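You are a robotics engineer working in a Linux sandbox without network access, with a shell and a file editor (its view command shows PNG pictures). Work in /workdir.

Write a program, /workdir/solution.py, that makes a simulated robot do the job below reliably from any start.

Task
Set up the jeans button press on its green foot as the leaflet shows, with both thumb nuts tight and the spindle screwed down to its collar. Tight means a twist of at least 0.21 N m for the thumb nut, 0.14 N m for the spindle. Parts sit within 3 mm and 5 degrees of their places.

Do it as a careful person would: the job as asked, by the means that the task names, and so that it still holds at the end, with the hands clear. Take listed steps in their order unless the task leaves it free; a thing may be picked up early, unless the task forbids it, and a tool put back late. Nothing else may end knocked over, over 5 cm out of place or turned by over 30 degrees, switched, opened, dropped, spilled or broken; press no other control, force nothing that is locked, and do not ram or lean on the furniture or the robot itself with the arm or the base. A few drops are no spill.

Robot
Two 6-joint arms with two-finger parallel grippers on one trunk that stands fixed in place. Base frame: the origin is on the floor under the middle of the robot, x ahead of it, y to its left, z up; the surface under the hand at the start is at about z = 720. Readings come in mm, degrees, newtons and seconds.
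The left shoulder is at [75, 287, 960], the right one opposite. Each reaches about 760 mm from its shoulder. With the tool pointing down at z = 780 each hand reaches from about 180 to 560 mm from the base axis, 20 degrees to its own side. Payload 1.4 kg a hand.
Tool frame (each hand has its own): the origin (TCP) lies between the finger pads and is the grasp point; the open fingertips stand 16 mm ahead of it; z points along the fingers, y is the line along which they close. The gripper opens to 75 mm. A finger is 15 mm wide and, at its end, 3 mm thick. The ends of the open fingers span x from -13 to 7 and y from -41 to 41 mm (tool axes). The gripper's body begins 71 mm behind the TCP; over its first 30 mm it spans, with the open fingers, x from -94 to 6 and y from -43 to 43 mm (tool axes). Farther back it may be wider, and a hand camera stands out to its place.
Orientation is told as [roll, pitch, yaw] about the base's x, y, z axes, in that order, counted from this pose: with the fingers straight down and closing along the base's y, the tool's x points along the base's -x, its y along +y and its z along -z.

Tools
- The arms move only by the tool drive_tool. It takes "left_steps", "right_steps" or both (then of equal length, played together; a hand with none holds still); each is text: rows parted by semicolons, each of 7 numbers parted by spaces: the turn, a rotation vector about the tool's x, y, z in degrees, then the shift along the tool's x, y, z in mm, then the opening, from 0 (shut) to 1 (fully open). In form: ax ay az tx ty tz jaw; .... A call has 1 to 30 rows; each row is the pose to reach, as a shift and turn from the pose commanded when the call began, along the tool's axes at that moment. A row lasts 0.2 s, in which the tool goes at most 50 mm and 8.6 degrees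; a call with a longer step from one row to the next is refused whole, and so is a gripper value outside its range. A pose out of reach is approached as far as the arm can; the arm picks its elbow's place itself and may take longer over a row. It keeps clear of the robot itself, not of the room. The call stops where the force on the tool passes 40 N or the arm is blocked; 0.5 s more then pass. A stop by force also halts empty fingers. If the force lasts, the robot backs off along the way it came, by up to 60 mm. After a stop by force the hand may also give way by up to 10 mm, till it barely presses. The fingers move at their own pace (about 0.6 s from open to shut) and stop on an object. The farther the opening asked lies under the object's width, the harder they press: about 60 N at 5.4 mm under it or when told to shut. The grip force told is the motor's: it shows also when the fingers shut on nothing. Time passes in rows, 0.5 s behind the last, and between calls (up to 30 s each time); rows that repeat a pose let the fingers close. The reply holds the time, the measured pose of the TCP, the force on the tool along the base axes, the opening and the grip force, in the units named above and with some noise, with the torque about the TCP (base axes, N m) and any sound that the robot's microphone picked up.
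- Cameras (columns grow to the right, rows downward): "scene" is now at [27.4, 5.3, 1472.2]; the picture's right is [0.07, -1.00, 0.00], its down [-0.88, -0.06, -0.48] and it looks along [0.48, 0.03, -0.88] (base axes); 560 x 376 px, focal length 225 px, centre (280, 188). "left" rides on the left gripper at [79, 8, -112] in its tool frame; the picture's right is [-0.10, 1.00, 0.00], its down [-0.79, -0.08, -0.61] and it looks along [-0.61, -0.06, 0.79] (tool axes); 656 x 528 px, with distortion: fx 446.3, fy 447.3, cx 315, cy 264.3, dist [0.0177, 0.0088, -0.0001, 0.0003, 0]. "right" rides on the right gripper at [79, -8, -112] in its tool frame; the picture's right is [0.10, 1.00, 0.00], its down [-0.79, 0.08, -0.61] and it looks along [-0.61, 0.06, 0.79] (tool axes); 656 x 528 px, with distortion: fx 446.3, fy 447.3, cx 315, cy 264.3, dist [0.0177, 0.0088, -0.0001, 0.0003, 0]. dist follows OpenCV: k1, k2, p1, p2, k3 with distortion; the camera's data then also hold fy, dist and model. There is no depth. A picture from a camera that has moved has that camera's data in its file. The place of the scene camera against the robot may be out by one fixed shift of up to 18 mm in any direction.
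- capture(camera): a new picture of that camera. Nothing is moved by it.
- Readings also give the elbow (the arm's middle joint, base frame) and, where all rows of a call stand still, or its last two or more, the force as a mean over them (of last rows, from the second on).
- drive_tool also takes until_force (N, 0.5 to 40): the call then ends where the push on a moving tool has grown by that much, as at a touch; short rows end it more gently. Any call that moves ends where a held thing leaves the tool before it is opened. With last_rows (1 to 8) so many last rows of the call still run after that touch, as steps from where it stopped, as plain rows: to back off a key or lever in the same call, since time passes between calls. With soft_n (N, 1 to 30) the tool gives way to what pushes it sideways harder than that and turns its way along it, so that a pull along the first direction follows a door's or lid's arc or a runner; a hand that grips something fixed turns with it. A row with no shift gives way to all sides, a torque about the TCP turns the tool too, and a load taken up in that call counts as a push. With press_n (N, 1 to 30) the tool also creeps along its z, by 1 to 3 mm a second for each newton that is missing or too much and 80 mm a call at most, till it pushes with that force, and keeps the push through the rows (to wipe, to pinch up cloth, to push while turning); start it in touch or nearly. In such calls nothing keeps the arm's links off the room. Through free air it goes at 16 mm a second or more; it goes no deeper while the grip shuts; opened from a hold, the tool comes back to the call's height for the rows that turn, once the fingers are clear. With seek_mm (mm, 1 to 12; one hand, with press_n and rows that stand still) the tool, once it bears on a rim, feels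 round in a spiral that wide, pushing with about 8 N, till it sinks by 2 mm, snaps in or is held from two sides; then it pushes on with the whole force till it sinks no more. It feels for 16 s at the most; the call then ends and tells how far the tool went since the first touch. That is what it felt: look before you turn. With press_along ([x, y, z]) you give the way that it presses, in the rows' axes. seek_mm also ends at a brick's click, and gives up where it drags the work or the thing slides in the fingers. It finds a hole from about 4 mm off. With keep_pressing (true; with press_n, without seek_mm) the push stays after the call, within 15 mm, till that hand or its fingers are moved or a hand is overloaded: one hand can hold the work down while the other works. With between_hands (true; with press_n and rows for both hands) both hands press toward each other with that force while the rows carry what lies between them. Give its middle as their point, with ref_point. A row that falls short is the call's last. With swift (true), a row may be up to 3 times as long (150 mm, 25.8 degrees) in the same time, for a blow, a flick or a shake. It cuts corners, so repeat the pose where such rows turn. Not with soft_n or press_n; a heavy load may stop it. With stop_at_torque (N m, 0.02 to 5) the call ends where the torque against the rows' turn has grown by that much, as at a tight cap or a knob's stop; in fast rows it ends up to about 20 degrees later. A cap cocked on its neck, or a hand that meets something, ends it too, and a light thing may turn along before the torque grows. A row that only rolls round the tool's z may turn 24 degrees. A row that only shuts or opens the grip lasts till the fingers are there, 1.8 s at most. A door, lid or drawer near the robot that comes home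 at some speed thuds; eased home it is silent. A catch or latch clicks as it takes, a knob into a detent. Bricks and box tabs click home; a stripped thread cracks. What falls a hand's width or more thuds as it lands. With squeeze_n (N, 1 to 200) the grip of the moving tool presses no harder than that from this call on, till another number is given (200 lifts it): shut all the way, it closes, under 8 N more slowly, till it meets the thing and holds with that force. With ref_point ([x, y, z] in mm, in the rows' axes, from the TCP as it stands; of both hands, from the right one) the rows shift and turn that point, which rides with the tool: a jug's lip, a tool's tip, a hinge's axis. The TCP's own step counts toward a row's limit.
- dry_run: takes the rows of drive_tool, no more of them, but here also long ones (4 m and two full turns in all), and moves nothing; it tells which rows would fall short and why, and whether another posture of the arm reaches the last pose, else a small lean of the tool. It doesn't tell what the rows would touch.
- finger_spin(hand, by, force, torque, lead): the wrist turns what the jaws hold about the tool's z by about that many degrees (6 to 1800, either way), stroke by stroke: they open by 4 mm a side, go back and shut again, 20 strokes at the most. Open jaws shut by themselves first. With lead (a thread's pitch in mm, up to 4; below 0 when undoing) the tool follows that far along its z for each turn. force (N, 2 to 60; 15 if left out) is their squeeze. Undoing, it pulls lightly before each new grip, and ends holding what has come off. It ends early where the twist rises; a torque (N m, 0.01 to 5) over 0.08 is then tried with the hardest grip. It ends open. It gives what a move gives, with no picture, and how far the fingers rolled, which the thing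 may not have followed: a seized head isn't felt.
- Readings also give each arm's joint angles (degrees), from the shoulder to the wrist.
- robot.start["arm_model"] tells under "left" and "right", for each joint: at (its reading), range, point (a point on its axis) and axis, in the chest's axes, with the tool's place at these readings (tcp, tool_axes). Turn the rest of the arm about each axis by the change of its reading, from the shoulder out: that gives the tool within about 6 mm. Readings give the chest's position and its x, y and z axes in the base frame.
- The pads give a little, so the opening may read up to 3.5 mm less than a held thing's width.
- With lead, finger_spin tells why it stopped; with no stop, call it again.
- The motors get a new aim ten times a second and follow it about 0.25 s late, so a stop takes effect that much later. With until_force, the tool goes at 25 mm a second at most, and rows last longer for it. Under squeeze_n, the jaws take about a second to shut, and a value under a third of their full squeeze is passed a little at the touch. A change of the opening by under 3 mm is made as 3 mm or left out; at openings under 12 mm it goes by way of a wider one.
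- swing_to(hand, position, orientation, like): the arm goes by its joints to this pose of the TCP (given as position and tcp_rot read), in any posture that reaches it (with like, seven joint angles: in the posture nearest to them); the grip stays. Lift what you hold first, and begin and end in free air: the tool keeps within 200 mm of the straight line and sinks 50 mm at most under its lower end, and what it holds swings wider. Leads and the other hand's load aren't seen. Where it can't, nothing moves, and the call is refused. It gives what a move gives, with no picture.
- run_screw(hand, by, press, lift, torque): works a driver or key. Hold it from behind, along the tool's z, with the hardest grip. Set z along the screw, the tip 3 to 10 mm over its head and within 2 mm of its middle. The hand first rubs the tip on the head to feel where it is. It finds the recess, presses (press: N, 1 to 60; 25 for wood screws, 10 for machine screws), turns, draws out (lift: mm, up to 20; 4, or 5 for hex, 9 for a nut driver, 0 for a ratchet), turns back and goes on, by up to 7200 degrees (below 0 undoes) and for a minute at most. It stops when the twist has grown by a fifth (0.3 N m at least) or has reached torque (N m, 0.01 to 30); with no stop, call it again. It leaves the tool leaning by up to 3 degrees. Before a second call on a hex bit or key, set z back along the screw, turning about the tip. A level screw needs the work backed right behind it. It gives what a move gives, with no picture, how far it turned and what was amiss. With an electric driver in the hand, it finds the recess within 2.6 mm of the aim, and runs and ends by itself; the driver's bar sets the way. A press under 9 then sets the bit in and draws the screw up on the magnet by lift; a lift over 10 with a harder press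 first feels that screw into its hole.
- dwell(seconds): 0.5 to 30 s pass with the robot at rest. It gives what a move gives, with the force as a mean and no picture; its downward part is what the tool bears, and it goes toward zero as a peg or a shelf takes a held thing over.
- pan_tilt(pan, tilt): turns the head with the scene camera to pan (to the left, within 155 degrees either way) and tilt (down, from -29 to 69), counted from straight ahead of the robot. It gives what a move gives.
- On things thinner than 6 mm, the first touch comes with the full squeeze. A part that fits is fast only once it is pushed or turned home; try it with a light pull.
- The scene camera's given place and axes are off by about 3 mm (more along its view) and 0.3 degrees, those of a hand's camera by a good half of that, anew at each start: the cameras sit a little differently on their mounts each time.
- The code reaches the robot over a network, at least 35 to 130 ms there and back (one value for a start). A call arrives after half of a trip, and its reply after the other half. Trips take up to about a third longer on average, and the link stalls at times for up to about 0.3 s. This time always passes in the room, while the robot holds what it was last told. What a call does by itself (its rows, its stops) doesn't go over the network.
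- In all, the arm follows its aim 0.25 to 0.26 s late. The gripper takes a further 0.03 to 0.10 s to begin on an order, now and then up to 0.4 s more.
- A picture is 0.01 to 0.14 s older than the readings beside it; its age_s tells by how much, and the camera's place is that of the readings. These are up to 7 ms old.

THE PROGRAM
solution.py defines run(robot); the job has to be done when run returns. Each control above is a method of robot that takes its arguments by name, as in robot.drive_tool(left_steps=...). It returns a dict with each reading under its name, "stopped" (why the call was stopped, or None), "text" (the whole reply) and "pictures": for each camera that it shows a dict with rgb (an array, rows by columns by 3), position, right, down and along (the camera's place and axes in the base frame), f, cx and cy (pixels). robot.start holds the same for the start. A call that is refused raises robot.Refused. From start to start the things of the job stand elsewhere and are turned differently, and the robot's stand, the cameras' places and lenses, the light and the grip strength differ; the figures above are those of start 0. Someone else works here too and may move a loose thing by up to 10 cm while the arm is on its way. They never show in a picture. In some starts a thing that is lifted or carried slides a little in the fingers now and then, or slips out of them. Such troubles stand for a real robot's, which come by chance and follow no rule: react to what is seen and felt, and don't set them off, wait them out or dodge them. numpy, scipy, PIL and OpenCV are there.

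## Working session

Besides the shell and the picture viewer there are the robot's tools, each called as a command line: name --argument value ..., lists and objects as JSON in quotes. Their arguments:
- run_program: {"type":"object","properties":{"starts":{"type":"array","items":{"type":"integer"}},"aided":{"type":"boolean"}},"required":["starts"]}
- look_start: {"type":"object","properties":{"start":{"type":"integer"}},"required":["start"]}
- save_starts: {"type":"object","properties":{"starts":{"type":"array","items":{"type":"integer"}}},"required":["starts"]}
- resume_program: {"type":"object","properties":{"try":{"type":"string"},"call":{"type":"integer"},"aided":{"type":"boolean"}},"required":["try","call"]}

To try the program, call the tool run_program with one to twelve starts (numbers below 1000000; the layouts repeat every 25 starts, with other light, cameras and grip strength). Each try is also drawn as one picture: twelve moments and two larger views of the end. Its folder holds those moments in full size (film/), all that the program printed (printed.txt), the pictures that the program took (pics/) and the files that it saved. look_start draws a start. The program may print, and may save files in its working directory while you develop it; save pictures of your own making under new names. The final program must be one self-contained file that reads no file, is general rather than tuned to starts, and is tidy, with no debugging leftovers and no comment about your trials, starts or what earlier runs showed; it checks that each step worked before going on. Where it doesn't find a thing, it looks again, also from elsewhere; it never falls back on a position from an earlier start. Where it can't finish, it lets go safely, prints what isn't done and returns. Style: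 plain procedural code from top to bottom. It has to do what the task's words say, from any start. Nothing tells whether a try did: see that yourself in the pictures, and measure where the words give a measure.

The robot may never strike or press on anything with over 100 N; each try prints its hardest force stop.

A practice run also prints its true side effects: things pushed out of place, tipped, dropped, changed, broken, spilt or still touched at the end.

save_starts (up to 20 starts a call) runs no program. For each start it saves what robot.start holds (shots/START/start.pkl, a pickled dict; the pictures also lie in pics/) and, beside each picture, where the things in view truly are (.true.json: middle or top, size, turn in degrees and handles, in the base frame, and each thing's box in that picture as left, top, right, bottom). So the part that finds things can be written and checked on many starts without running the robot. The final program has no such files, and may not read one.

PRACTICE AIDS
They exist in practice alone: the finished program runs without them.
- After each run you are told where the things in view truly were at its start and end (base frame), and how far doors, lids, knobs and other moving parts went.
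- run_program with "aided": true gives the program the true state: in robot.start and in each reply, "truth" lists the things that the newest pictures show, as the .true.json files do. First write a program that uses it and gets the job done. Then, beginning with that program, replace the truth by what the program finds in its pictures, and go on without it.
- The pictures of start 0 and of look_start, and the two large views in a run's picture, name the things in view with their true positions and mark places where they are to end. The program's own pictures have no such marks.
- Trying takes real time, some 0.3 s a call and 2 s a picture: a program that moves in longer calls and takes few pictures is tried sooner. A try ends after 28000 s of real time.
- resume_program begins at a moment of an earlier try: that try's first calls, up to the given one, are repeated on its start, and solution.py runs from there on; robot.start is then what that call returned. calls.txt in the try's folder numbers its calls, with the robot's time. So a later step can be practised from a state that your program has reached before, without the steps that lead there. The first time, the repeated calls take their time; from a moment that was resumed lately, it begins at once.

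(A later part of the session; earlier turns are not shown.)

```bash
cd /workdir; cat src/g_plan.py
```

```text
# ---------------------------------------------------------------- choosing a grip

# below: how far the part hangs under its origin. pin: how much of that goes into a hole.
# period: the turn after which it looks the same (0: any). rims: the heights over its seat at which it has to
# find a hole or a post. leans: those at which it may come to rest after a fall. pitch: of its thread.
# tight: the twist that it needs, in N m. squeeze, turning: the grip for carrying and for turning it, in N.
# step: the turn between readings of the twist.
PARTS = {
    'die': dict(below=13, pin=13, period=0, squeeze=200, mass=0.08, rims=(12.5,), colour='black', leans=(0, 90, 30, 65, 180)),
    'sleeve': dict(below=0, pin=0, period=0, squeeze=15, mass=0.02, rims=(98, 70), colour='red', leans=(0, 90)),
    'plate': dict(below=12, pin=0, period=180, squeeze=200, mass=0.5, rims=(62, 33.5), colour='steel', leans=(0, 60, 90, 180)),
    'bridge': dict(below=0, pin=0, period=180, squeeze=200, mass=0.55, rims=(29,), colour='green', leans=(0, 90, 180)),
    'nut': dict(below=0, pin=0, period=0, squeeze=30, mass=0.07, rims=(11,), colour='brass', leans=(0, 90, 60, 180),
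                pitch=1.25, tight=0.21, turning=45, step=30),
    'spindle': dict(below=45, pin=45, period=60, squeeze=200, mass=0.12, rims=(45,), colour='black', leans=(0, 77, 107, 180),
                    pitch=1.5, tight=0.14, turning=9, step=15),
}


def grip(name, width, tip, period=0, shift=0.0, roll=0.0):
    """A way to hold a part: its width there, the fingertips' height over its origin, the turn after which the
    grip fits again, how far it lies toward the part's near end and how far the tool leans sideways."""
    return dict(name=name, width=width, tip=tip, period=period, shift=shift, roll=roll, release=5 + abs(roll) / 2)


GRIPS = {g['name']: g for g in (grip('die', 28, 3), grip('sleeve', 26, 23), grip('plate', 32, 0, 180),
                                grip('bridge', 32, 4, 180), grip('nut', 28, 5.5), grip('spindle', 46, 22, 60))}
# These serve for a part that lies too far or too cramped for the usual grip.
OTHER_GRIPS = [grip('bridge', 28, 19), grip('plate', 32, 0, 180, shift=48), grip('plate', 32, 0, 180, shift=57),
               grip('plate', 35, 1.5, 180, roll=24), grip('plate', 35, 1.5, 180, roll=-24),
               grip('sleeve', 26, 28, shift=3), grip('sleeve', 26, 2), grip('nut', 28, 8.5, shift=3)]
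# With these a long part is taken that lies on its back or its side.
TURNING_GRIPS = [grip(name, width, tip, 180, shift, roll) for shift in (45, -45) for name, width, tip, roll in (
    ('plate', 32, 2, 180), ('plate', 14, 9, 90), ('plate', 14, 9, -90),
    ('bridge', 32, 4, 180), ('bridge', 18, 11, 90), ('bridge', 18, 11, -90))]
THREAD = 8.0   # the height over their seats at which the nuts and the spindle meet their threads
PAD_MIDDLE = np.array([0.0, 0.0, 8.0])
PAD_OVER_TIP = 8.6
SPARE_GAP = 18.0
MEETING = np.array([420.0, 0.0, TABLE + 320])
TILTS, FAR_TILTS = [*range(5, 56, 5)], [58, 60, 62]


def is_long(name):
    return PARTS[name]['period'] == 180


def gripper_points(gap):
    """Points on the surface of the fingers, the body, the wrist and the camera, in the tool's frame."""
    if gap not in STATE['clouds']:
        points = []
        for z in np.linspace(16, -58, 22):
            back = np.interp(-z, [-16, -13.5, 5, 26, 42, 55], [-4, -7, -22, -40, -60, -94])
            front = np.interp(-z, [-16, -12], [4, 7])
            thick = np.interp(-z, [-16, -2, 15, 22, 36, 58], [3, 4.7, 8, 11, 18, 28])
            for x in np.linspace(back, front, int((front - back) / 5) + 2):
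                across = np.linspace(0, thick, int(thick / 5) + 2 if x in (back, front) else 2)
                points += [(x, side * (gap / 2 + y), z) for side in (-1, 1) for y in across]
        points += [(x, y, -58) for x in np.arange(-94, 8, 6) for y in np.arange(-gap / 2, gap / 2, 6)]
        points += [(x, y, z) for z in (-71, -85, -101) for x in np.linspace(-94, 6, 15) for y in np.linspace(-43, 43, 13)
                   if x in (-94, 6) or abs(y) == 43]
        points += [(-44 + 36 * np.cos(a), 36 * np.sin(a), z) for z in range(-110, -210, -12) for a in np.arange(0, 6.2, 0.3)]
        points += [(x, y, -108) for x in range(0, 66, 7) for y in (-16, -8, 0, 8, 16)]
        points += [(86 + 10 * a - 7 * b, y, -121 + 7.6 * a + 9 * b) for a, b in product((-1, 0, 1), repeat=2) for y in range(-21, 22, 7)]
        STATE['clouds'][gap] = np.array(points, float)
    return STATE['clouds'][gap]


def beside(points, p):
    """How far points lie to the side of a prism."""
    return np.hypot(*np.maximum(np.abs(points[:, :2] - p['at']) - p['core'], 0).T) - p['radius']


def distance_to(points, things):
    return np.min([beside(apply(inv(place), points), p) for model, place in things for p in model], axis=0)


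def clearance(T, gap, things):
    """The least distance between the gripper at T and the things, or the table beyond the fingertips."""
    local = gripper_points(round(gap))
    points = apply(T, local)
    low, tall = distance('thing', points), distance('tall', points)
    least = min(points[local[:, 2] < -40, 2].min() - TABLE - 4, np.maximum(low, points[:, 2] - TABLE - 45).min(), tall.min() - 8)
    for model, place in things:
        top = place[2, 3] + max(p['z'][1] for p in model)
        near = points[(points[:, 2] < top + 12) & (np.hypot(*(points[:, :2] - place[:2, 3]).T) < 130)]
        if len(near):
            near = apply(inv(place), near)
            for p in model:
                if p['kind'] != 'hole':
                    least = min(least, np.maximum(beside(near, p), near[:, 2] - p['z'][1]).min())
    return least


def grip_pose(how, place, yaw, tilt):
    """The tool's pose that holds the part at place. The tilt counts from the part's axis."""
    R, middle = aim(0, tilt), np.mean(MODELS[how['name']][0]['z'])
    T = pose(R, [-how['shift'], 0, how['tip'] + PAD_OVER_TIP - middle] - R @ PAD_MIDDLE)
    along, across = about(2, yaw).T[:2] @ place[:3, :3]
    turned = 180 * (along[0] < 0) if how['period'] == 180 else np.degrees(np.arctan2(-across[0], across[1]))
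    T = place @ flat(z=middle, yaw=turned) @ pose(about(0, how['roll']), 0) @ T
    if lean_of(place) > 20:
        tips = lowest(how['name'], place) + (8.5 if lean_of(place) < 160 else 2)
        T[2, 3] += max(0, tips + PAD_OVER_TIP - apply(T, PAD_MIDDLE)[2])
    return T


def grip_yaws(how, place):
    """The tool's yaws at which the grip fits the part. A round part that lies is held across its axis."""
    if how['period'] == 180 or (20 < lean_of(place) < 160 and not is_long(how['name'])):
        x, y, _ = place[:3, 0 if is_long(how['name']) else 2]
        return np.degrees(np.arctan2(y, x)) + np.array([0, 180])
    return yaw_of(place) + np.arange(0, 360, how['period'] or 10)


def points_down(T):
    return T[2, 2] < -0.45 and abs(T[2, 1]) < 0.6


def ease(hand, T, rise, gap, things):
    """Rates a tool pose, with the way up from it: 0 where it can't be used, 1 where all is roomy."""
    spare = min(room(hand, T), room(hand, flat(z=rise) @ T)) if points_down(T) else 0
    if spare <= 0:
        return 0.0
    free = clearance(T, gap, things)
    return float(ramp(spare, -8, 24) * ramp(free, 0.5, 4) * ramp(free, -20, 8))


def badly_seen(hand, T, place):
    """Whether a part at place glares into the hand's camera, which is straight over it, or a post hides it."""
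    ray = apply(inv(foot_place()), np.linspace(place[:3, 3], apply(T, STATE['mount'][hand][:3, 3]), 20))
    if abs(place[2, 2]) > 0.9 and ray[-1, 2] - ray[0, 2] > 0.9 * np.linalg.norm(ray[-1] - ray[0]):
        return True
    ray = ray[(ray[:, 2] < STUD_TOP) & (np.hypot(*(ray - ray[0])[:, :2].T) > 25)]
    return bool((np.hypot(np.abs(ray[:, 0]) - POST_X, ray[:, 1]) < 17).any())


def best_yaw(hand, how, place, tilt, rise, spare_gap, things):
    """The easiest way to hold a part at place with this tilt: (ease, yaw)."""
    rated = []
    for yaw in grip_yaws(how, place):
        off = abs(wrap(yaw - heading(hand, place[:3, 3])))
        T = grip_pose(how, place, yaw, tilt)
        rating = ease(hand, T, rise, how['width'] + spare_gap, things) if off < 135 else 0
        if rating and not how['period'] and badly_seen(hand, T, place):
            rating *= 0.3
        rated.append((rating * (1 - off / 600), yaw))
    return max(rated)


def stroke_range(hand, how, place, tilt, rise, things):
    """The widest range of yaws through which the hand can turn a part at place: (from, to), clockwise."""
    best, start = (0, 0), None
    for yaw in heading(hand, place[:3, 3]) + np.arange(110, -111, -10):
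        if ease(hand, grip_pose(how, place, yaw, tilt), rise, how['width'] + 14, things) < 0.4:
            start = None
        else:
            start = yaw if start is None else start
            best = max(best, (start, yaw), key=lambda r: r[0] - r[1])
    return best


def grips_for(name, tilts=TILTS, usual=15, job='take', grips=(*GRIPS.values(), *OTHER_GRIPS)):
    """Each grip for a part, with each hand and tilt. Rated best are the usual grip and tilt, and what has not failed."""
    ways = []
    for how, hand, tilt in product(grips, SIDE, tilts):
        if how['name'] == name:
            failures = sum(hand == plan['hand'] and abs(tilt - plan['tilt']) < 10 for plan in STATE['tried'][job])
            rating = (1 if how is GRIPS[name] else 0.35) * 0.7 ** failures / (1 + ((abs(tilt) - usual) / 40) ** 2)
            ways.append(dict(name=name, how=how, hand=hand, tilt=tilt, ease=rating))
    return ways


def ways_to_seat(name, seat):
    """The grips with which the part can be put on its seat, with their ease and the tool's yaw there."""
    rise, things, seat, ways = PARTS[name]['rims'][0] + 15, press_things() + loose_things(), foot_place() @ seat, []
    for way in grips_for(name):
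        how, hand, tilt = way['how'], way['hand'], way['tilt']
        if name == 'nut':
            yaw, last = stroke_range(hand, how, seat, tilt, rise, things)
            rating = float(ramp(yaw - last, 30, 130) * ramp(yaw - last, -900, 220))
        elif how is GRIPS[name] or name == 'plate':
            free = dict(how, period=0) if name == 'spindle' else how
            rating, yaw = best_yaw(hand, free, flat(z=3) @ seat, tilt, rise, how['release'], things)
        else:
            continue
        if rating:
            ways.append(dict(way, ease=way['ease'] * rating, seat_yaw=yaw))
    return ways


def plan_grip(place, ways):
    """The best of these ways for a part that lies at place, with the tool's yaw there. None if there is none."""
    things = press_things() + loose_things(but=place)
    best = dict(ease=0.0)
    for way in sorted(ways, key=lambda way: -way['ease']):
        if way['ease'] > best['ease']:
            rating, yaw = best_yaw(way['hand'], way['how'], place, way['tilt'], PARTS[way['name']]['below'] + 25, SPARE_GAP, things)
            if rating * way['ease'] > best['ease']:
                best = dict(way, ease=rating * way['ease'], yaw=yaw)
    return best if best['ease'] else None


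def free_spots(name, hand):
    """Points on the table with room around them for this part, those within easy reach of both hands first."""
    need = 105 if PARTS[name]['period'] else 65
    spots = np.array([(x, y, TABLE) for x in range(290, 560, 30) for y in range(-420, 421, 30)], float)
    spare = np.minimum(distance('edge', spots), distance_to(spots, press_things() + loose_things()))
    cost = np.hypot(spots[:, 0] - 360, spots[:, 1] / 2) + 6 * np.maximum(need - spare, 0)
    usable = (spare > need - 30) & (np.hypot(*(spots - arm_base(hand))[:, :2].T) < 520)
    return [spots[i] for i in np.argsort(cost) if usable[i]][:24:3]


def plan_down(plan, T, lean, onward):
    """For a part that the tool holds at T: a pose of the tool that puts it on the table at about this lean,
    where one of the onward ways (if any are given) can take it. None if there is none."""
    name, hand, held = plan['name'], plan['hand'], plan['held']
    things, across = press_things() + loose_things(but=T @ held), about(2, yaw_of(T))[:, 1]
    tipped = [pose(turn(angle * across), 0) @ T for angle in sorted(range(-100, 101, 5), key=abs)]
    tipped = sorted((U for U in tipped if abs(lean_of(U @ held) - lean) < 12), key=lambda U: abs(lean_of(U @ held) - lean) // 2)
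    for U in filter(points_down, tipped):
        for spot, swing in product(free_spots(name, hand), (0, -30, 30, -60, 60, -90, 90, -120, 120)):
            R = about(2, heading(hand, spot) + swing - yaw_of(U))
            down = resting_on(name, R @ (U @ held)[:3, :3], spot) @ inv(held)
            if ease(hand, flat(z=-4) @ down, 40, plan['how']['width'] + SPARE_GAP, things) > 0.45:
                then = plan_grip(resting_on(name, R @ (tipped[0] @ held)[:3, :3], spot), onward)
                if not onward or (then and then['ease'] > 0.1):
                    return down
    return None


def usable(place, ways):
    """Those of the ways that can take a part at place, the best first."""
    return sorted(filter(None, (plan_grip(place, [way]) for way in ways)), key=lambda plan: -plan['ease'])


def plan_relay(place, ways, goals):
    """One of the ways, with a pose that puts the part down again for the first goal that can be met.
    A goal is a lean and the onward ways. None if there is none."""
    for (lean, onward), plan in product(goals, usable(place, ways)):
        T = grip_pose(plan['how'], place, plan['yaw'], plan['tilt'])
        down = plan_down(dict(plan, held=inv(T) @ place), T, lean, onward)
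        if down is not None:
            return dict(plan, down=down, ease=0.01 * plan['ease'])
    return None


def hands_apart(A, B, gaps):
    """The least distance between two grippers with these poses and openings."""
    return KDTree(apply(A, gripper_points(gaps[0]))).query(apply(B, gripper_points(gaps[1])))[0].min()


def meeting_place(hands):
    """The part's pose in the air with which both hands, given with their poses on the part, hold it most easily."""
    middle, half = (JOINT_HIGH + JOINT_LOW) / 2, (JOINT_HIGH - JOINT_LOW) / 2

    def cramp(x, start):
        angles = [joints(hand, start @ twist(x) @ T @ flat(z=-35)) for hand, T in hands]
        return np.r_[np.ravel((np.array(angles) - middle) / half) ** 3, x[:3] / 250]

    starts = [pose(R, MEETING) for R in Rotation.create_group('I').as_matrix()]
    start = min(starts, key=lambda start: np.linalg.norm(cramp(np.zeros(6), start)))
    return start @ twist(least_squares(cramp, np.zeros(6), args=(start,), ftol=0.01).x)


def plan_meeting(plan, held, ways):
    """One of the ways in which the other hand can take the held part over, with the part's pose in the air."""
    takers = [way for way in ways if way['hand'] != plan['hand'] and not way['how']['roll']]
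    for way, yaw in product(sorted(takers, key=lambda way: -way['ease']), (0, 180)):
        giver, taker = inv(held), grip_pose(way['how'], flat(), yaw, way['tilt'])
        gaps = [round(p['how']['width'] + SPARE_GAP) for p in (plan, way)]
        if all(hands_apart(giver @ flat(z=-a), taker @ flat(z=-b), gaps) > 9 for a, b in ((0, 0), (0, 30), (30, 0), (0, 70), (70, 0))):
            hands = [(plan['hand'], giver), (way['hand'], taker)]
            place = meeting_place(hands)
            poses = [(hand, place @ T @ flat(z=-back)) for (hand, T), back in product(hands, (0, 70))]
            if all(room(hand, T) > 10 and SIDE[hand] * apply(T, -WRIST_TO_TCP)[1] > 60 and T[2, 3] > TABLE + 240 for hand, T in poses):
                return dict(way, held=inv(taker), meeting=place)
    return None


def plan_turn_over(name, place, ways):
    """A way to take a long part that lies on its back or side, and to pass it to the other hand the right way up."""
    grips = grips_for(name, grips=TURNING_GRIPS)
    givers = [giver for giver in grips if any(way['hand'] != giver['hand'] for way in ways)]
    for plan in usable(place, givers)[:12]:
        onward = plan_meeting(plan, inv(grip_pose(plan['how'], place, plan['yaw'], plan['tilt'])) @ place, ways)
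        if onward:
            return dict(plan, onward=onward)
    return plan_relay(place, grips, [(lean_of(place), givers)])


def plan_take(name, place, ways):
    """The best way to take a part at place. One that lies badly is first put down upright where one of the ways can
    take it, or else on its side and ready to be raised."""
    lean, stands = lean_of(place), name != 'spindle'
    if lean > 45 and is_long(name):
        return plan_turn_over(name, place, ways)
    direct = plan_grip(place, ways) if lean < 45 or not stands else None
    if direct or lean < 20 or is_long(name):
        return direct or plan_relay(place, grips_for(name, TILTS + FAR_TILTS), [(0, ways)] * stands)
    lying = (PARTS[name]['leans'][1], grips_for(name, range(-40, 51, 5)) if stands else ways)
    return plan_relay(place, grips_for(name, range(-175, 181, 5), lean), [(0, ways)] * stands + [lying])


def viewpoint(hand, point, yaw, tilt, z):
    """A tool pose at height z from which the camera sees point just beyond the fingertips."""
    R = aim(yaw, tilt)
    seat = STATE['mount'][hand]
    ray, eye = R @ seat[:3, :3] @ [0, -0.22, 1], R @ seat[:3, 3]
    return pose(R, point - eye + ray * (z + eye[2] - point[2]) / ray[2])


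def best_viewpoint(hand, point, yaw, tilt, z):
    """The viewpoint within reach that is nearest to this yaw and tilt."""
    ahead = heading(hand, point)
    options = [(abs(wrap(y - yaw)) + 2 * abs(t - tilt), y, t) for y in [yaw, *(ahead + np.arange(-90, 91, 15))]
               for t in range(0, 45, 5)]
    for _, y, t in sorted(options):
        T = viewpoint(hand, point, y, t, z)
        if room(hand, T) > 8 and clearance(T, FULL_GAP, []) > 12:
            return T
    return None
```

```bash
cd /workdir; cat src/h_find.py src/i_take.py
```

```text
# ---------------------------------------------------------------- what stands where

KIT = {'bridge': 1, 'sleeve': 2, 'nut': 2, 'block': 1, 'rest': 1}
HEAD_POSES = ((0, 58), (22, 52), (-22, 52), (0, 66))


def fitted_names():
    return [name for name, _ in STATE['fitted']]


def press_things():
    """The foot and the parts that are on it, as (model, place)."""
    foot = foot_place()
    return [(MODELS['foot'], foot)] + [(MODELS[name], foot @ seat) for name, seat in STATE['fitted']]


def loose_things(but=None):
    """The things on the table as (model, place), but for the part at one place."""
    return [(model_of(name), place) for _, name, place in STATE['loose']
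            if but is None or apart(place, but) > 15 or name == 'block' or (name == 'rest' and 'plate' in STATE['taken'])]


def head_view(pan, tilt):
    for hand in SIDE:
        park(hand)
    if STATE['head'] != (pan, tilt):
        STATE['reply'], STATE['head'] = STATE['robot'].pan_tilt(pan=pan, tilt=tilt), (pan, tilt)
    view = prepare(STATE['robot'].capture(camera='scene')['pictures']['scene'])
    view['camera'] = STATE['head shift'] @ view['camera']
    keep('scene', view)  #D
    return view


def best_kit(seen):
    """The likeliest sightings of the things that are not yet on the press."""
    seen = [s for s in sorted(seen, key=lambda s: -s[0]) if np.abs(apply(inv(foot_place()), s[2][:3, 3])[:2] / [100, 50]).max() > 1]
    return [s for name, count in KIT.items() for s in [s for s in seen if s[1] == name][:count - fitted_names().count(name)]]


def note(view, shrink):
    """Notes the loose things in a view. Those out of its sight, as behind the press, stay as they were noted."""
    press = np.max([silhouette(view, model, place) for model, place in press_things()], axis=0)
    unseen = grown(press, 2 * shrink) | view['hidden']

    def in_sight(place):
        point = apply(inv(view['camera']) @ place, [(0, 0, 10)])
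        column, row = project(view, point)[0].round().astype(int)
        return point[0, 2] > 0 and 8 < row < press.shape[0] - 8 and 8 < column < press.shape[1] - 8 and not unseen[row, column]

    seen = [s for s in sightings(view, shrink) if in_sight(s[2])]
    kept = [s for s in STATE['loose'] if not in_sight(s[2]) and all(apart(s[2], new[2]) > 24 for new in seen)]
    STATE['loose'] = best_kit(seen + [(0.9 * likeness, name, place) for likeness, name, place in kept])
    say('survey', *['%s %.2f %s' % (n[:6], l, T[:2, 3].round()) for l, n, T in STATE['loose']])  #D


def forget(name, place):
    STATE['loose'] = [s for s in STATE['loose'] if s[1] != name or apart(s[2], place) > 24]


def look_at(point, z, swing=0):
    """A view of a point from the hand that is nearer to it, or None."""
    for hand in sorted(SIDE, key=lambda hand: np.linalg.norm(point - arm_base(hand))):
        T = best_viewpoint(hand, point, heading(hand, point) + swing * SIDE[hand], 10, z)
        if T is not None:
            park(other(hand))
            travel(hand, T, FULL_GAP)
            return look(hand)
    return None


def views():
    """Views of the table with how far to shrink them: from the head, then from the hands, first behind the press."""
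    for pan, tilt in HEAD_POSES:
        yield head_view(pan, tilt), 1
    x, y = foot_place()[:2, 3]
    for point in [(x + 110, y + 60), (x + 110, y - 60)] + [(x, y) for y in (300, 0, -300) for x in (300, 540)]:
        view = look_at(np.array([*point, TABLE]), TABLE + 260)
        if view:
            yield view, 4


def hide_lookalikes(view, name):
    """Masks what has the part's colour on other things."""
    for model, place in press_things() + [(model_of(thing, name), place) for _, thing, place in STATE['loose'] if thing != name]:
        same = [p for p in model if p['colour'] == PARTS[name]['colour'] and p['kind'] == 'solid']
        if same and (inv(view['camera']) @ place)[2, 3] > 60:
            view['hidden'] = view['hidden'] | grown(silhouette(view, same, place), 8)


def agreement(view, name, place):
    """How well the part's colours and edges at about this place agree with a view: 2 is perfect."""
    found = fit(view, MODELS[name], place, [1.5] * 3 + [2] * 3, reaches=(6, 4, 3, 2))
    return search(view, MODELS[name], found['place'], 2)[0] + found['share'] * found['good'] / (found['good'] + 25)


def poses_near(view, name, point, levels, span):
    """The likeliest poses of the part near a point, at rest on one of the levels: (agreement, pose), the best first."""
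    field, period, found = edge_field(view), PARTS[name]['period'], []
    for lean, level in product(PARTS[name]['leans'], levels):
        yaws = range(0, 360 if lean % 180 else max(period, 1), 6 if period == 180 else 12)
        starts = [resting_on(name, about(2, yaw) @ about(0, lean), np.r_[point[:2], level]) for yaw in yaws]
        seen = sorted((search_edges(view, field, MODELS[name], start, span) for start in starts), key=lambda s: -s[0])
        for _, start in seen[:3 if period else 6]:
            place = fit(view, MODELS[name], start, [8, 8, 3, 6, 6, 8], reaches=(10, 8, 6, 4, 3, 2))['place']
            found.append((agreement(view, name, place), place))
    return sorted(found, key=lambda f: -f[0])[:12]


def any_pose(name, seat, point):
    """Looks from two sides for the part near a point, however it lies. Returns its pose, or None."""
    levels = TABLE + np.array([0, 12, 24] + [seat[2, 3]] * bool(apart(flat(*point), foot_place()) < 110 and seat[2, 3] > 30))
    seen, places = [], []
    for swing, span in ((0, 90), (-70, 40)):
        view = look_at(np.r_[point[:2], max(point[2], TABLE + 10)], max(clear_height(), point[2] + 110), swing)
        if view is None:
            return None
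        hide_lookalikes(view, name)
        found = poses_near(view, name, point, levels, span)
        say('  any', name, point, [(round(a, 2), round(lean_of(T)), round(lowest(name, T) - TABLE)) for a, T in found[:4]])  #D
        if not seen and found[0][0] < 1.05:
            return None
        seen, places, point = seen + [view], places + [place for _, place in found], middle_of(name, found[0][1])
    rating, place = max(((sum(agreement(view, name, T) for view in seen), T) for T in places), key=lambda f: f[0])
    say('  best', round(rating, 2), middle_of(name, place), 'lean', lean_of(place), 'low', lowest(name, place), 'TRUE', truth(name))  #D
    if lean_of(place) < 7:
        place = resting_on(name, about(2, yaw_of(place)), np.r_[middle_of(name, place)[:2], lowest(name, place)])
    if lowest(name, place) < TABLE + 3:
        place[2, 3] += TABLE - lowest(name, place)
    return place if rating > 2.1 else None


def clues(view, name):
    """Points at which a lost part may be: where it was last, in its holder, at patches of its colour, and round about."""
    last, colour = STATE['last'], PARTS[name]['colour'].replace('brass', 'warm')
    home, inside = HOLDERS.get(name, (None, None))
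    homes = [(place @ inside)[:3, 3] for _, thing, place in STATE['loose'] if thing == home]
    patches = [middle for seen, middle, area in blobs(view) if seen == colour and 100 < area < (9000 if PARTS[name]['period'] else 2600)]
    patches.sort(key=lambda point: sum(np.linalg.norm(point - near) for near in last))
    return last + homes + patches[:5] + [near + apply(flat(yaw=yaw), [75, 0, 0]) for near in last for yaw in range(0, 360, 60)]


def whereabouts(name, seat):
    """Looks round until the part shows. Returns the places of such parts."""
    looked = []
    for view, shrink in views():
        note(view, shrink)
        if not STATE['lost']:
            wanted, inside = holder(name)
            places = [place @ inside for _, noted, place in STATE['loose'] if noted == wanted]
            if places:
                return places
            continue
        for point in clues(view, name):
            if all(np.hypot(*(point - old)[:2]) > 30 for old in looked):
                looked.append(point)
                STATE['astray'] = any_pose(name, seat, point)
                if STATE['astray'] is not None:
                    STATE['taken'].add(name)
                    forget(name, flat(*middle_of(name, STATE['astray'])))
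                    return [STATE['astray']]
    STATE['lost'] = True
    raise Trouble('it is nowhere to be seen')


def see_foot(hand, first):
    """Measures the foot with the hand's camera and adds that to the calibration."""
    view = look(hand)
    _, place = search(view, MODELS['foot'], foot_place(), 120 if first else 40, (-6, 0, 6) if first else (0,), 4)
    found = fit(view, MODELS['foot'], place, [30, 30, 30, 8, 8, 8], reaches=(20, 14, 10, 6, 4, 3, 2))
    say('  foot', hand, round(found['share'], 2), found['good'], untwist(inv(foot_place()) @ found['place']))  #D
    if found['share'] < 0.5 or found['good'] < 80:
        return False
    STATE['foot views'].append((hand, view['joints'] - STATE['errors'][OFFSETS[hand]],
                                inv(view['camera']) @ found['place'], found['info']))
    solve_errors()
    return True


def calibrate(hand):
    """Looks at the foot from several sides, which tells where the hand and its camera truly are."""
    good = 0
    for swing, tilt, higher in ((0, 15, 30), (-35, 35, 0), (-75, 10, 0), (-20, 0, 20), (35, 35, 0), (75, 10, 0),
                                (0, 25, 60), (-50, 20, 60), (50, 20, 60), (0, 35, 20)):
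        middle = apply(foot_place(), [0, 0, 25])
        T = best_viewpoint(hand, middle, heading(hand, middle) + swing, tilt, clear_height() + higher)
        if T is not None and good < 6:
            try:
                travel(hand, T, FULL_GAP)
            except Trouble:
                continue
            good += see_foot(hand, good == 0)
    park(hand)
    if good < 3:
        raise Trouble('the %s camera does not make out the foot' % hand)


def find_foot():
    for pan, tilt in HEAD_POSES:
        view = head_view(pan, tilt)
        seen = sightings(view)
        feet = [place for _, name, place in seen if name == 'foot']
        if feet:
            break
    else:
        raise Trouble('the foot is nowhere to be seen')
    STATE['foot'] = feet[0]
    kit = [(MODELS['foot'], STATE['foot'])] + [(model_of(name), place) for _, name, place in best_kit(seen)]
    map_surroundings(view, kit)
    for hand in SIDE:
        calibrate(hand)
    STATE['head shift'] = flat(*(foot_place()[:2, 3] - STATE['foot'][:2, 3]))
    view['camera'] = STATE['head shift'] @ view['camera']
    map_surroundings(view, [(model, STATE['head shift'] @ place) for model, place in kit])
    note(view, 1)
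    say('errors', STATE['errors'], 'foot', foot_place()[:3, 3])  #D


# ---------------------------------------------------------------- taking a part

def post_mask(view, place):
    """The mask of the view, widened by a post that stands between the camera and place."""
    hidden, eye = view['hidden'].copy(), view['camera']
    for post in (foot_place() @ flat(side * POST_X) for side in (-1, 1)):
        if 20 < apart(post, place) and apart(post, eye) < apart(place, eye) and apply(inv(eye) @ post, [0, 0, 110])[2] > 25:
            hidden |= grown(silhouette(view, POST, post), 5)
    return hidden


def hiding(view, place, things):
    """The mask of the view, widened by the things that stand between the camera and place."""
    hidden = view['hidden'].copy()
    eye = view['camera']
    for model, where in things:
        if apart(where, place) > 40 and apart(where, eye) < apart(place, eye) and apply(inv(eye), where[:3, 3])[2] > 90:
            hidden |= grown(silhouette(view, model, where), 3)
    return hidden


def find_near(view, model, expected, span, yaws, sigma, things):
    """The better of two fits: one from the expected place, one from where the colours look most like the model."""
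    likeness, start = search(view, model, expected, span, yaws, 4 if span > 40 and len(yaws) > 1 else 2)
    fits = [fit(view, model, T, sigma, reaches=(12, 8, 6, 4, 3, 2), hidden=hiding(view, T, things)) for T in (start, expected)]
    found = max(fits, key=lambda f: f['good'] * f['share'])
    say('  near', round(likeness, 2), [(round(float(f["share"]), 2), f["good"]) for f in fits], found['place'][:3, 3], untwist(inv(expected) @ found['place']))  #D
    if likeness + found['share'] < 1 or found['share'] < 0.4 or found['good'] < 25:
        raise Trouble('it is not where it was seen')
    return found['place']


def locate(hand, name, expected, span):
    """Measures and notes a part, or the holder that it is in, near the expected place. Returns the places of both."""
    view, period, noted = look(hand), PARTS[name]['period'], STATE['astray'] is None
    seen_as, inside = holder(name)
    forget(seen_as, expected)
    STATE['astray'], STATE['last'] = None, [middle_of(name, expected @ inside)]
    things, tipping = press_things() + loose_things(), 6 if lean_of(expected) > 3 else 0.3
    yaws = (-8, -4, 0, 4, 8) if period or seen_as != name else (0,)
    place = find_near(view, model_of(seen_as), expected, span, yaws, [8, 8, 2.5, tipping, tipping, 5], things)
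    if noted:
        STATE['loose'].append((1.0, seen_as, place))
    else:
        STATE['astray'] = place
    if seen_as == name:
        return place, place
    yaws = {0: (0,), 60: range(-30, 30, 10), 180: (-4, 0, 4)}[period]
    part = find_near(view, upper(name), place @ inside, 16, yaws, [2, 2, 1, 0.3, 0.3, 5], things)
    return place, part if name == 'plate' else place @ inside @ flat(yaw=yaw_of(inv(place @ inside) @ part))


def holds(plan):
    hand = plan['hand']
    return STATE['reply'][hand + '_gripper_force'] > 2 and abs(gap_of(hand) - plan['how']['width'] + 1) < 5.5


def in_hand(view, plan, sigma):
    """Measures how the part lies in the tool's frame, also after it has slid. Returns the share of its edges that fit."""
    if not holds(plan):
        raise Trouble('it is not in the fingers')
    name, held = plan['name'], plan['held']
    place = view['tool'] @ held
    hidden = post_mask(view, place)
    best = fit(view, MODELS[name], place, [sigma] * 3 + [0.7 * sigma] * 3, reaches=(8, 6, 4, 3, 2), hidden=hidden)
    if best['share'] < 0.6:
        least = best['share'] + 0.1
        for drop, pivot in ((3, 0), (7, 0), (11, 0), (15, 0), (0, 6), (0, -6), (7, 6), (7, -6), (0, 14), (0, -14)):
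            start = flat(z=-drop) @ view['tool'] @ twist([0, 0, 0, 0, pivot, 0]) @ held
            found = fit(view, MODELS[name], start, [3] * 5 + [0.7 * sigma], reaches=(12, 8, 6, 4, 3, 2), hidden=hidden)
            if found['share'] > least and found['good'] > 25 and found['good'] * found['share'] > best['good'] * best['share']:
                best = found
    plan['held'] = inv(view['tool']) @ best['place']
    say('  in hand', name, round(best['share'], 2), best['good'], untwist(inv(held) @ plan['held']), 'y', plan['held'][1, 3].round(1))  #D
    return best['share']


def pick_up(plan, place):
    """Looks at the part from near by, grips it and lifts it. Notes its pose in the tool's frame."""
    name, hand, how = plan['name'], plan['hand'], plan['how']
    stand = place @ inv(holder(name)[1])
    swing = (0, 25, -25)[len(STATE['tried']['take']) % 3]
    T = best_viewpoint(hand, stand[:3, 3] + [0, 0, 15], plan['yaw'] + swing, 5, max(clear_height(), stand[2, 3] + 100))
    if T is None:
        raise Trouble('no hand can look at it')
    park(other(hand))
    travel(hand, T, FULL_GAP)
    stand, place = locate(hand, name, stand, 60)
    things = press_things() + loose_things(but=place)
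    rating, yaw = best_yaw(hand, how, place, plan['tilt'], PARTS[name]['below'] + 25, SPARE_GAP, things)
    plan['yaw'] = yaw if rating else plan['yaw']
    goal = grip_pose(how, place, plan['yaw'], plan['tilt'])
    if room(hand, goal) < -6:
        raise Trouble('it is out of reach')
    travel(hand, raised(hand, goal, goal[2, 3] + 42), higher=-25)
    stand, place = locate(hand, name, stand, 24)
    plan['yaw'] = min(grip_yaws(how, place), key=lambda yaw: abs(wrap(yaw - plan['yaw'])))
    goal = grip_pose(how, place, plan['yaw'], plan['tilt'])
    move(hand, flat(z=22) @ goal, how['width'] + SPARE_GAP)
    come_down(hand, goal, PAD_MIDDLE, 1.2)
    if apart(tool(hand), goal) > 6 or tool(hand)[2, 3] > goal[2, 3] + 4.5:
        raise Trouble('the fingers did not get round it')
    plan['held'], STATE['plan'], STATE['astray'] = inv(tool(hand)) @ place, plan, None
    set_fingers(hand, 0, PARTS[name]['squeeze'])
    plan['held'] = inv(tool(hand)) @ place
    say('  gripped', gap_of(hand), STATE['reply'][hand + '_gripper_force'], untwist(inv(goal) @ tool(hand)))  #D
    if not holds(plan):
        raise Trouble('the fingers shut beside it')
    STATE['load'][hand] = PARTS[name]['mass']
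    STATE['taken'].add(name)
    forget(name, place)
    move(hand, flat(z=PARTS[name]['below'] + 22) @ tool(hand), step=8)
    if in_hand(look(hand), plan, 2) < 0.35:
        raise Trouble('it sits askew in the fingers')


def reach_for(plan, place):
    """Leads the open fingers round a part that the other hand holds out at about place, and shuts them."""
    hand, model = plan['hand'], MODELS[plan['name']]
    travel(hand, place @ inv(plan['held']) @ flat(z=-70), plan['how']['width'] + SPARE_GAP + 10, higher=100)
    for back in (30, 0):
        view = look(hand)
        starts = [place, search_edges(view, edge_field(view), model, place, 30, level=False)[1]]
        found = max((fit(view, model, place, [5] * 3 + [3] * 3, start) for start in starts), key=lambda f: f['good'] * f['share'])
        say('  offered', round(found['share'], 2), found['good'], untwist(inv(place) @ found['place']))  #D
        place = found['place'] if found['share'] > 0.4 else place
        move(hand, place @ inv(plan['held']) @ flat(z=-back), step=6)
    say('  reached', untwist(inv(tool(hand)) @ place @ inv(plan['held'])))  #D
    plan['held'] = inv(tool(hand)) @ place
    set_fingers(hand, 0, PARTS[plan['name']]['squeeze'])
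    if not holds(plan):
        raise Trouble('the other hand has not got hold of it')


def step_back(hand):
    set_fingers(hand, FULL_GAP)
    follow(hand, line(tool(hand), tool(hand) @ flat(z=-70), 10))
    park(hand)


def hand_over(plan):
    """Passes the held part to the other hand. Returns that hand's plan."""
    onward, mass = plan['onward'], PARTS[plan['name']]['mass']
    giver, taker, lifted = plan['hand'], onward['hand'], tool(plan['hand'])
    try:
        travel(giver, onward['meeting'] @ inv(plan['held']), higher=100)
        in_hand(look(giver), plan, 2)
        reach_for(onward, tool(giver) @ plan['held'])
    except Trouble:
        if not parked(taker):
            step_back(taker)
        travel(giver, lifted, higher=100)
        raise
    for hand, lift in ((taker, 9.81 * mass), (giver, -9.81 * mass)):
        follow(hand, [tool(hand)], force=[0, 0, lift])
    STATE['plan'], STATE['load'][giver], STATE['load'][taker] = onward, 0.0, mass
    step_back(giver)
    in_hand(look(taker), onward, 3)
    return onward


def take(name, seat):
    """Picks the part up so that it can go on its seat. One that lies badly is first set down elsewhere."""
    for _ in range(5):
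        places = whereabouts(name, seat) if STATE['astray'] is None else [STATE['astray']]
        ways = ways_to_seat(name, seat)
        plans = [(plan_take(name, place, ways), place) for place in places]
        if not any(plan for plan, _ in plans):
            break
        plan, place = max((pair for pair in plans if pair[0]), key=lambda pair: pair[0]['ease'])
        say('plan', {k: v for k, v in plan.items() if k not in ('how', 'down', 'onward')}, list(plan['how'].values())[1:], *([plan['down'][:3, 3], plan['down'][:3, 2] * 10] if 'down' in plan else []))  #D
        try:
            pick_up(plan, place)
        finally:
            STATE['tried']['take'].append(plan)
        if 'onward' in plan:
            plan = hand_over(plan)
        if 'down' not in plan:
            plan['seat'] = seat
            return plan
        set_down(plan)
    STATE['astray'] = None
    raise Trouble('no hand can take it to its place')
```

```bash
cd /workdir; cat src/j_put.py src/k_screw.py
```

```text
# ---------------------------------------------------------------- putting a part on the press

# Sliding a leaning part over its rim until it drops in. Each stage: the lean, the shift along the slide,
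# the height over the rim, the push along the slide, the push down, and the wiggle about the vertical.
SLIDE = np.array([(10, -3.5, 4, 0, 0, 0), (10, -3.5, -0.5, 0, 3, 0), (10, 1.5, -3, 2.5, 3, 0), (7, 1.5, -4, 2.5, 3, 2),
                  (0, 0.5, -7, 1.2, 3, 0)])


def on_press(name, seat):
    """A fitted part's prisms. But for the bridge, the parts sit loosely, so they only hide the foot."""
    model = moved(MODELS[name], seat[0, 3], seat[2, 3])
    if name == 'bridge':
        return model[:3]
    return [dict(p, kind='cover') for p in model if p['kind'] != 'hole']


def see_press(view, plan, place, sigma):
    """Measures where the foot shows in this view, past the part at place."""
    name, foot = plan['name'], plan['foot']
    model = MODELS['foot'] + [p for fitted, seat in STATE['fitted'] for p in on_press(fitted, seat)]
    shadow = grown(silhouette(view, MODELS[name], place), 4)
    top = (inv(foot) @ place)[2, 3] + MODELS[name][0]['z'][1]
    if name in ('plate', 'sleeve') and top < STUD_TOP - 4:
        for side in (-1, 1):
            shadow &= ~grown(silhouette(view, [rod(side * POST_X, 4, top + 3, STUD_TOP, 'steel')], foot), 5)
    hidden, turning = view['hidden'] | shadow, [0.12, 0.12, 0.15]
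    found = fit(view, model, foot, [sigma] * 3 + turning, reaches=(8, 6, 4, 3, 2), hidden=hidden)
    if found['share'] <= 0.55:
        start = search_edges(view, edge_field(dict(view, hidden=hidden)), model, foot, 44, level=False)[1]
        found = fit(view, model, foot, [4] * 3 + turning, start, hidden=hidden)
        say('  press wide', untwist(inv(foot) @ start))  #D
    say('  press', round(found['share'], 2), found['good'], untwist(inv(foot) @ found['place']))  #D
    if found['share'] > 0.55:
        plan['foot'] = found['place']


def holding_at(plan, yaw=None):
    """The tool's pose with which the held part is on its seat."""
    seat, held = plan['foot'] @ plan['seat'], plan['held']
    turn_by = (plan['seat_yaw'] if yaw is None else yaw) - yaw_of(seat @ inv(held))
    if PARTS[plan['name']]['period'] == 180:
        turn_by = 180 * round(turn_by / 180)
    return seat @ flat(yaw=turn_by) @ inv(held)


def rise_of(plan):
    """How high the held part is over its seat."""
    return (inv(plan['foot'] @ plan['seat']) @ tool(plan['hand']) @ plan['held'])[2, 3]


def measure(plan, sigma):
    view = look(plan['hand'])
    in_hand(view, plan, 1)
    see_press(view, plan, view['tool'] @ plan['held'], sigma)


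def carry(plan, goal):
    """Takes the held part over everything to a pose of the tool."""
    travel(plan['hand'], goal, higher=PARTS[plan['name']]['below'] + plan['how']['tip'])


def bring(plan, rise):
    """Carries the part to a place over its seat from which the hand's camera sees the posts."""
    plan['foot'] = foot_place()
    over = flat(z=rise + 14) @ holding_at(plan)
    aside = over[:2, 1] * 34 * (PARTS[plan['name']]['period'] == 180)
    views = [flat(*(side * aside)) @ over for side in (1, -1)]
    carry(plan, raised(plan['hand'], max(views, key=lambda T: room(plan['hand'], T)), 0))
    measure(plan, 2)


def mouth_of(plan):
    """The point of the held part that first meets the press, in the tool's frame."""
    return apply(plan['held'], [0, 0, -PARTS[plan['name']]['pin']])


def line_up(plan, rise, looks=2):
    """Holds the part at rise over its seat, in line with it."""
    hand = plan['hand']
    for _ in range(looks):
        come_down(hand, flat(z=rise) @ holding_at(plan), mouth_of(plan), 0.8, 2)
        measure(plan, 0.7)
        off = miss(hand, flat(z=rise) @ holding_at(plan), mouth_of(plan))
        say('   lined', pose_error(tool(hand), flat(z=rise) @ holding_at(plan), mouth_of(plan)))  #D
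        if off < 1.3:
            return
    if off > 6:
        raise Trouble('it does not come in line with its place')


def steer(plan, path, force=(0, 0, 0)):
    stopped = follow(plan['hand'], path, force=force)
    if stopped or not holds(plan):
        raise Trouble(stopped or 'it has slipped out of the fingers')


def sink(plan, rise):
    """Goes down toward rise over the seat, in short steps, until it is blocked."""
    start = rise_of(plan)
    levels = np.linspace(start, rise, int(np.ceil(max(start - rise, 1) / 5.5)) + 1)
    for high, low in zip(levels, levels[1:]):
        steer(plan, [flat(z=z) @ holding_at(plan) for z in np.linspace(high, low, 4)[1:]])
        if rise_of(plan) > low + 4:
            break
    rep(plan, '  sunk to %d' % rise)  #D


def leaning(plan, way, lean, along, rise, yaw=0.0):
    """The tool's pose with which the part leans toward way about its mouth, which lies along way from its seat."""
    T = holding_at(plan)
    mouth = apply(T, mouth_of(plan))
    return pose(turn(lean * np.cross([0, 0, 1], way)) @ about(2, yaw), mouth + along * way + [0, 0, rise]) @ flat(*-mouth) @ T


def resting(name):
    """How high the part comes to rest over its seat before it is turned."""
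    return THREAD if 'pitch' in PARTS[name] else 0.0


def slide_ways(plan, rim):
    """The ways in which the part may lean for a slide. Best are roomy ones along the view, where pictures tell least."""
    rated = []
    for yaw in (0, 180) if PARTS[plan['name']]['period'] == 180 else range(0, 360, 45):
        across = yaw_of(plan['foot']) + 90 if PARTS[plan['name']]['period'] == 180 else yaw_of(holding_at(plan))
        way = apply(flat(yaw=across + yaw), [1, 0, 0])
        rating = ease(plan['hand'], leaning(plan, way, SLIDE[0, 0], 0, rim - 4), 18, plan['how']['width'], press_things())
        rated.append((rating * (0.3 + np.cos(np.radians(yaw)) ** 2), way))
    say('  ways', np.array([r for r, _ in rated]) * 10)  #D
    best = max(rating for rating, _ in rated)
    return [way for rating, way in sorted(rated, key=lambda r: -r[0]) if rating > 0.4 * best]


def slide_in(plan, rim, way):
    """Slides the leaning part over the rim, so that the pin's low edge dips into the hole and is led in."""
    forward, rest = 1 if PARTS[plan['name']]['pin'] else -1, resting(plan['name'])
    come_down(plan['hand'], leaning(plan, way, SLIDE[0, 0], forward * SLIDE[0, 1], rim + SLIDE[0, 2]), mouth_of(plan), 1.2, 2)
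    for stage, (start, end) in enumerate(zip(SLIDE, SLIDE[1:])):
        if stage == 3 and rise_of(plan) > max(rim - 3, rest + 3):
            steer(plan, [leaning(plan, way, start[0], 0, rim + z) for z in (0, 4, 8)])
            return False
        path, forces = [], []
        for share in np.arange(1, 9) / 8:
            lean, along, rise, ahead, down, wiggle = start + (end - start) * share
            path.append(leaning(plan, way, lean, forward * along, max(rim + rise, rest - 1), wiggle * np.sin(2 * np.pi * share)))
            forces.append(forward * ahead * way - [0, 0, down])
        steer(plan, path, forces)
        rep(plan, '   slide')  #D
    return True


def pass_rim(plan, rim):
    """Gets the part's mouth past a rim: straight down if it will go, else by sliding it there."""
    line_up(plan, rim + 4)
    sink(plan, rim - 7)
    if rise_of(plan) < max(rim - 4.5, resting(plan['name']) + 2):
        return
    for way in (slide_ways(plan, rim) * 6)[:6]:
        line_up(plan, rim + 5, 1)
        if slide_in(plan, rim, way):
            return
    raise Trouble('it does not go into its place')


def work_down(plan):
    """Takes the part down to where it rests, and rocks it where it binds."""
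    rise = resting(plan['name'])
    ways = [apply(flat(yaw=yaw), [1, 0, 0]) for yaw in range(0, 360, 45)]
    for rock in (0, 1.2, 1.2, 1.8, 1.8, 2.4, 2.4):
        sink(plan, rise - 1)
        level = rise_of(plan) - 2
        steer(plan, [leaning(plan, way, rock, 0, level) for way in ways] + [leaning(plan, ways[0], 0, 0, level)], [0, 0, -4])
        measure(plan, 0.5)
        rep(plan, '  pushed')  #D
        if rise_of(plan) < 1.4 * rise + 2.2:
            return
    raise Trouble('it sticks short of its place')


def let_go(plan, spare_gap):
    """Takes the push off the part, opens the fingers and lifts them clear of it."""
    hand = plan['hand']
    STATE['load'][hand] = 0.0
    follow(hand, [tool(hand)])
    set_fingers(hand, plan['how']['width'] + spare_gap)
    STATE['plan'] = None
    move(hand, raised(hand, tool(hand), tool(hand)[2, 3] + 25), step=10)


def set_down(plan):
    """Puts the held part on the table. It will be looked for there."""
    name, hand, down = plan['name'], plan['hand'], plan['down']
    carry(plan, flat(z=30) @ down)
    in_hand(look(hand), plan, 2)
    down = flat(z=TABLE - lowest(name, down @ plan['held'])) @ down
    come_down(hand, flat(z=7) @ down, tolerance=3, tries=2)
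    follow(hand, line(tool(hand), flat(z=-3) @ down, 2), force=[0, 0, -2])
    STATE['lost'], STATE['last'] = True, [middle_of(name, tool(hand) @ plan['held'])]
    say('  set down, lowest', lowest(name, tool(hand) @ plan['held']), 'lean', lean_of(tool(hand) @ plan['held']))  #D
    let_go(plan, SPARE_GAP)


def seen_on_seat(view, plan, rises):
    """Looks in the view for the part at about these heights over its seat. Returns its pose against the seat, or None."""
    name = plan['name']
    see_press(view, plan, flat(z=rises[0]) @ plan['foot'] @ plan['seat'], 1)
    seat, period = plan['foot'] @ plan['seat'], PARTS[name]['period']
    sigma = [1.5, 1.5, 4, 2, 2, {0: 0.01, 60: 8, 180: 1.5}[period]]
    fits = [fit(view, upper(name), seat @ flat(z=rise, yaw=yaw), sigma, reaches=(10, 8, 6, 4, 3, 2), hidden=post_mask(view, seat))
            for rise in rises for yaw in (range(0, 60, 12) if period == 60 else [0])]
    found = max(fits, key=lambda f: f['share'] * (f['good'] > 15))
    say('  seen', name, round(found['share'], 2), found['good'], untwist(inv(seat) @ found['place']), 'TRUE', [t for t in truth(name) if np.hypot(*(t[0][:2] - seat[:2, 3])) < 30])  #D
    return inv(seat) @ found['place'] if found['share'] > 0.42 and found['good'] > 15 else None


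def seen_in_line(plan, rise):
    """The part's pose against its seat, where it has to stand in line with it."""
    for _ in range(2):
        seen = seen_on_seat(look(plan['hand']), plan, [rise])
        if seen is not None and apart(seen, flat()) < 3.5 and lean_of(seen) < 5:
            return seen
    raise Trouble('it is not to be seen in its place')


def put_on(plan):
    """Lowers the held part into its hole or over its posts, and lets go."""
    rims, rest = PARTS[plan['name']]['rims'], resting(plan['name'])
    bring(plan, rims[0] + 4)
    for rim in rims:
        pass_rim(plan, rim)
    work_down(plan)
    let_go(plan, plan['how']['release'])
    if seen_in_line(plan, rest)[2, 3] > 1.4 * rest + 3.5:
        raise Trouble('it stands short of its place')


# ---------------------------------------------------------------- screwing

STROKE_GAP = 14.0
TWIST_MARGIN = 0.1   # N m, for the joints' friction in the reading


def arc(plan, start, end, rise, pitch=0.0):
    """Tool poses that turn about the thread's axis from one yaw to another."""
    yaws = np.linspace(start, end, max(int(np.ceil(abs(end - start) / 7.5)), 1) + 1)[1:]
    return [flat(z=rise + pitch * (yaw - start) / 360) @ holding_at(plan, yaw) for yaw in yaws]


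def turn_through(plan, start, end, rise, push=0.0):
    """Turns the held part clockwise along its thread. Returns the twist that the wrist reads at the end."""
    steer(plan, arc(plan, start, end, rise, PARTS[plan['name']]['pitch']), [0, 0, -push])
    return STATE['reply'][plan['hand'] + '_torque'][2]


def start_nut(plan):
    """Sets the held nut on its stud and turns it till a light pull doesn't take it off."""
    hand, how, rim = plan['hand'], plan['how'], PARTS['nut']['rims'][0]
    seat, things = foot_place() @ plan['seat'], press_things()
    first, last = stroke_range(hand, how, seat, plan['tilt'], rim + 15, things)
    first = plan['seat_yaw'] = max(np.arange(first, min(last + 75, first - 1), -10), key=lambda yaw: round(
        ease(hand, grip_pose(how, seat, yaw, plan['tilt']), rim + 15, how['width'], things), 1))
    last = max(last, first - 150)
    bring(plan, rim + 4)
    for _ in range(5):
        pass_rim(plan, rim)
        yaw = last if apart(tool(hand) @ plan['held'], plan['foot'] @ plan['seat']) < 7 else first
        turn_through(plan, first, yaw, min(rise_of(plan), THREAD), push=4)
        rep(plan, 'turned')  #D
        steer(plan, line(tool(hand), flat(z=8) @ tool(hand), 2), [0, 0, 2])
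        rep(plan, 'pulled')  #D
        measure(plan, 0.5)
        if 3 < rise_of(plan) < rim + 2.5 and apart(tool(hand) @ plan['held'], plan['foot'] @ plan['seat']) < 8.5:
            let_go(plan, STROKE_GAP)
            return
        move(hand, flat(z=max(rim + 12 - rise_of(plan), 1)) @ tool(hand), step=4)
        glide(hand, arc(plan, yaw, first, rim + 12))
    raise Trouble('its thread does not take')


def plan_strokes(name, seat):
    """The hand and tilt that give the longest strokes."""
    how, plans = GRIPS[name], []
    for way in grips_for(name, job='turn'):
        first, last = stroke_range(way['hand'], how, foot_place() @ seat, way['tilt'], THREAD + 25, press_things())
        span = (first - last) // how['period'] * how['period'] if how['period'] else first - last
        first = (first + last + span) / 2
        rating = np.sqrt(way['ease']) * min(span, 200) * (1 if parked(way['hand']) else 1.1)
        plans.append(dict(way, ease=rating, seat=seat, foot=foot_place(), seat_yaw=first, first=first, last=first - span,
                          held=inv(grip_pose(how, flat(), 0, way['tilt']))))
    plan = max(plans, key=lambda plan: plan['ease'])
    if not plan['ease']:
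        raise Trouble('no hand can turn it')
    STATE['tried']['turn'].append(plan)
    say('strokes', plan['hand'], plan['tilt'], plan['first'], plan['last'])  #D
    return plan


def next_hold(plan, rise):
    """Looks at the part on its thread. Returns its rise, and the yaw at which the fingers fit it for a stroke."""
    seen, period = seen_in_line(plan, rise), plan['how']['period']
    if not period:
        return seen[2, 3], plan['first']
    return seen[2, 3], plan['first'] + 6 - (plan['first'] + 6 - yaw_of(plan['foot'] @ plan['seat'] @ seen)) % period


def stroke(plan, start, rise, idle):
    """One stroke, in short steps near the seat and in tiny ones once the part bears on it. It ends where the
    fingers slip. Returns the twists beyond the idle one that were read last, while it bore."""
    part, last = PARTS[plan['name']], plan['last']
    yaw, bearing = start, []
    while yaw > last - 4 * len(bearing[:1]) and len(bearing) < 8:
        before = tool(plan['hand']) @ plan['held']
        end = yaw - 3 if bearing else max(yaw - (part['step'] if rise < 3 else 360), last)
        level = max(rise - part['pitch'] * (start - yaw) / 360, 0)
        wrench = turn_through(plan, yaw, end, level, 3 * (rise > THREAD - 1.5)) - idle
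        say('  twist', wrench, 'idle', idle, 'grip', STATE['reply'][plan['hand'] + '_gripper_force'], 'gap', gap_of(plan['hand']), 'rise', rise, rise_of(plan), 'walk', apart(before, tool(plan['hand']) @ plan['held'])) if wrench > 0.1 or end <= last else 0  #D
        yaw = end
        if bearing or wrench > 0.6 * part['tight'] + 0.03:
            bearing.append(wrench)
            if is_tight(plan, bearing) or wrench < max(bearing) - 0.08 or apart(before, tool(plan['hand']) @ plan['held']) > 4:
                break
    return bearing or [wrench]


def is_tight(plan, twists):
    return sum(wrench > PARTS[plan['name']]['tight'] + TWIST_MARGIN for wrench in twists) > 1


def screw_down(name, seat, rise):
    """Turns a part that sits on its thread, stroke by stroke, until it is down and tight.

    The fingers' squeeze limits the twist, as they slip. It is raised until the wrist reads enough."""
    plan, part = plan_strokes(name, seat), PARTS[name]
    hand, first, last, gap = plan['hand'], plan['first'], plan['last'], plan['how']['width'] + STROKE_GAP
    park(other(hand))
    travel(hand, flat(z=rise + 25) @ holding_at(plan), gap)
    rise, start = next_hold(plan, rise)
    move(hand, flat(z=rise) @ holding_at(plan, start), step=8)
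    advance = part['pitch'] * (first - last) / 360
    squeeze, idle, recent, unseen, spent, due = part['turning'], [0.09], [], 0, 0.0, rise
    while spent < due + 5 + 6 * advance:
        STATE['plan'] = plan
        set_fingers(hand, 0, squeeze)
        friction = np.clip(np.median(idle), 0.04, 0.2)
        twists = stroke(plan, start, rise, friction)
        bears = max(twists) > 0.6 * part['tight']
        recent = recent[-8:] + twists if bears else []
        if is_tight(plan, recent):
            let_go(plan, STROKE_GAP)
            if seen_in_line(plan, 0)[2, 3] > 4:
                raise Trouble('it is tight before it is down')
            return
        if rise > 3:
            idle.append(friction + twists[-1])
        if bears or spent > due + 2.5:
            squeeze = min(1.3 * squeeze, 2.2 * part['turning'])
        set_fingers(hand, gap)
        STATE['plan'] = None
        rise, spent, unseen, start = max(rise - advance, 0), spent + advance, unseen + 1, first
        glide(hand, arc(plan, first + wrap(yaw_of(tool(hand)) - first + 150) - 150, first, rise))
        if unseen > 2 or bears:
            (rise, start), unseen = next_hold(plan, rise), 0
            if start != first:
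                glide(hand, arc(plan, first, start, rise))
    raise Trouble('it turns without getting tight')
```

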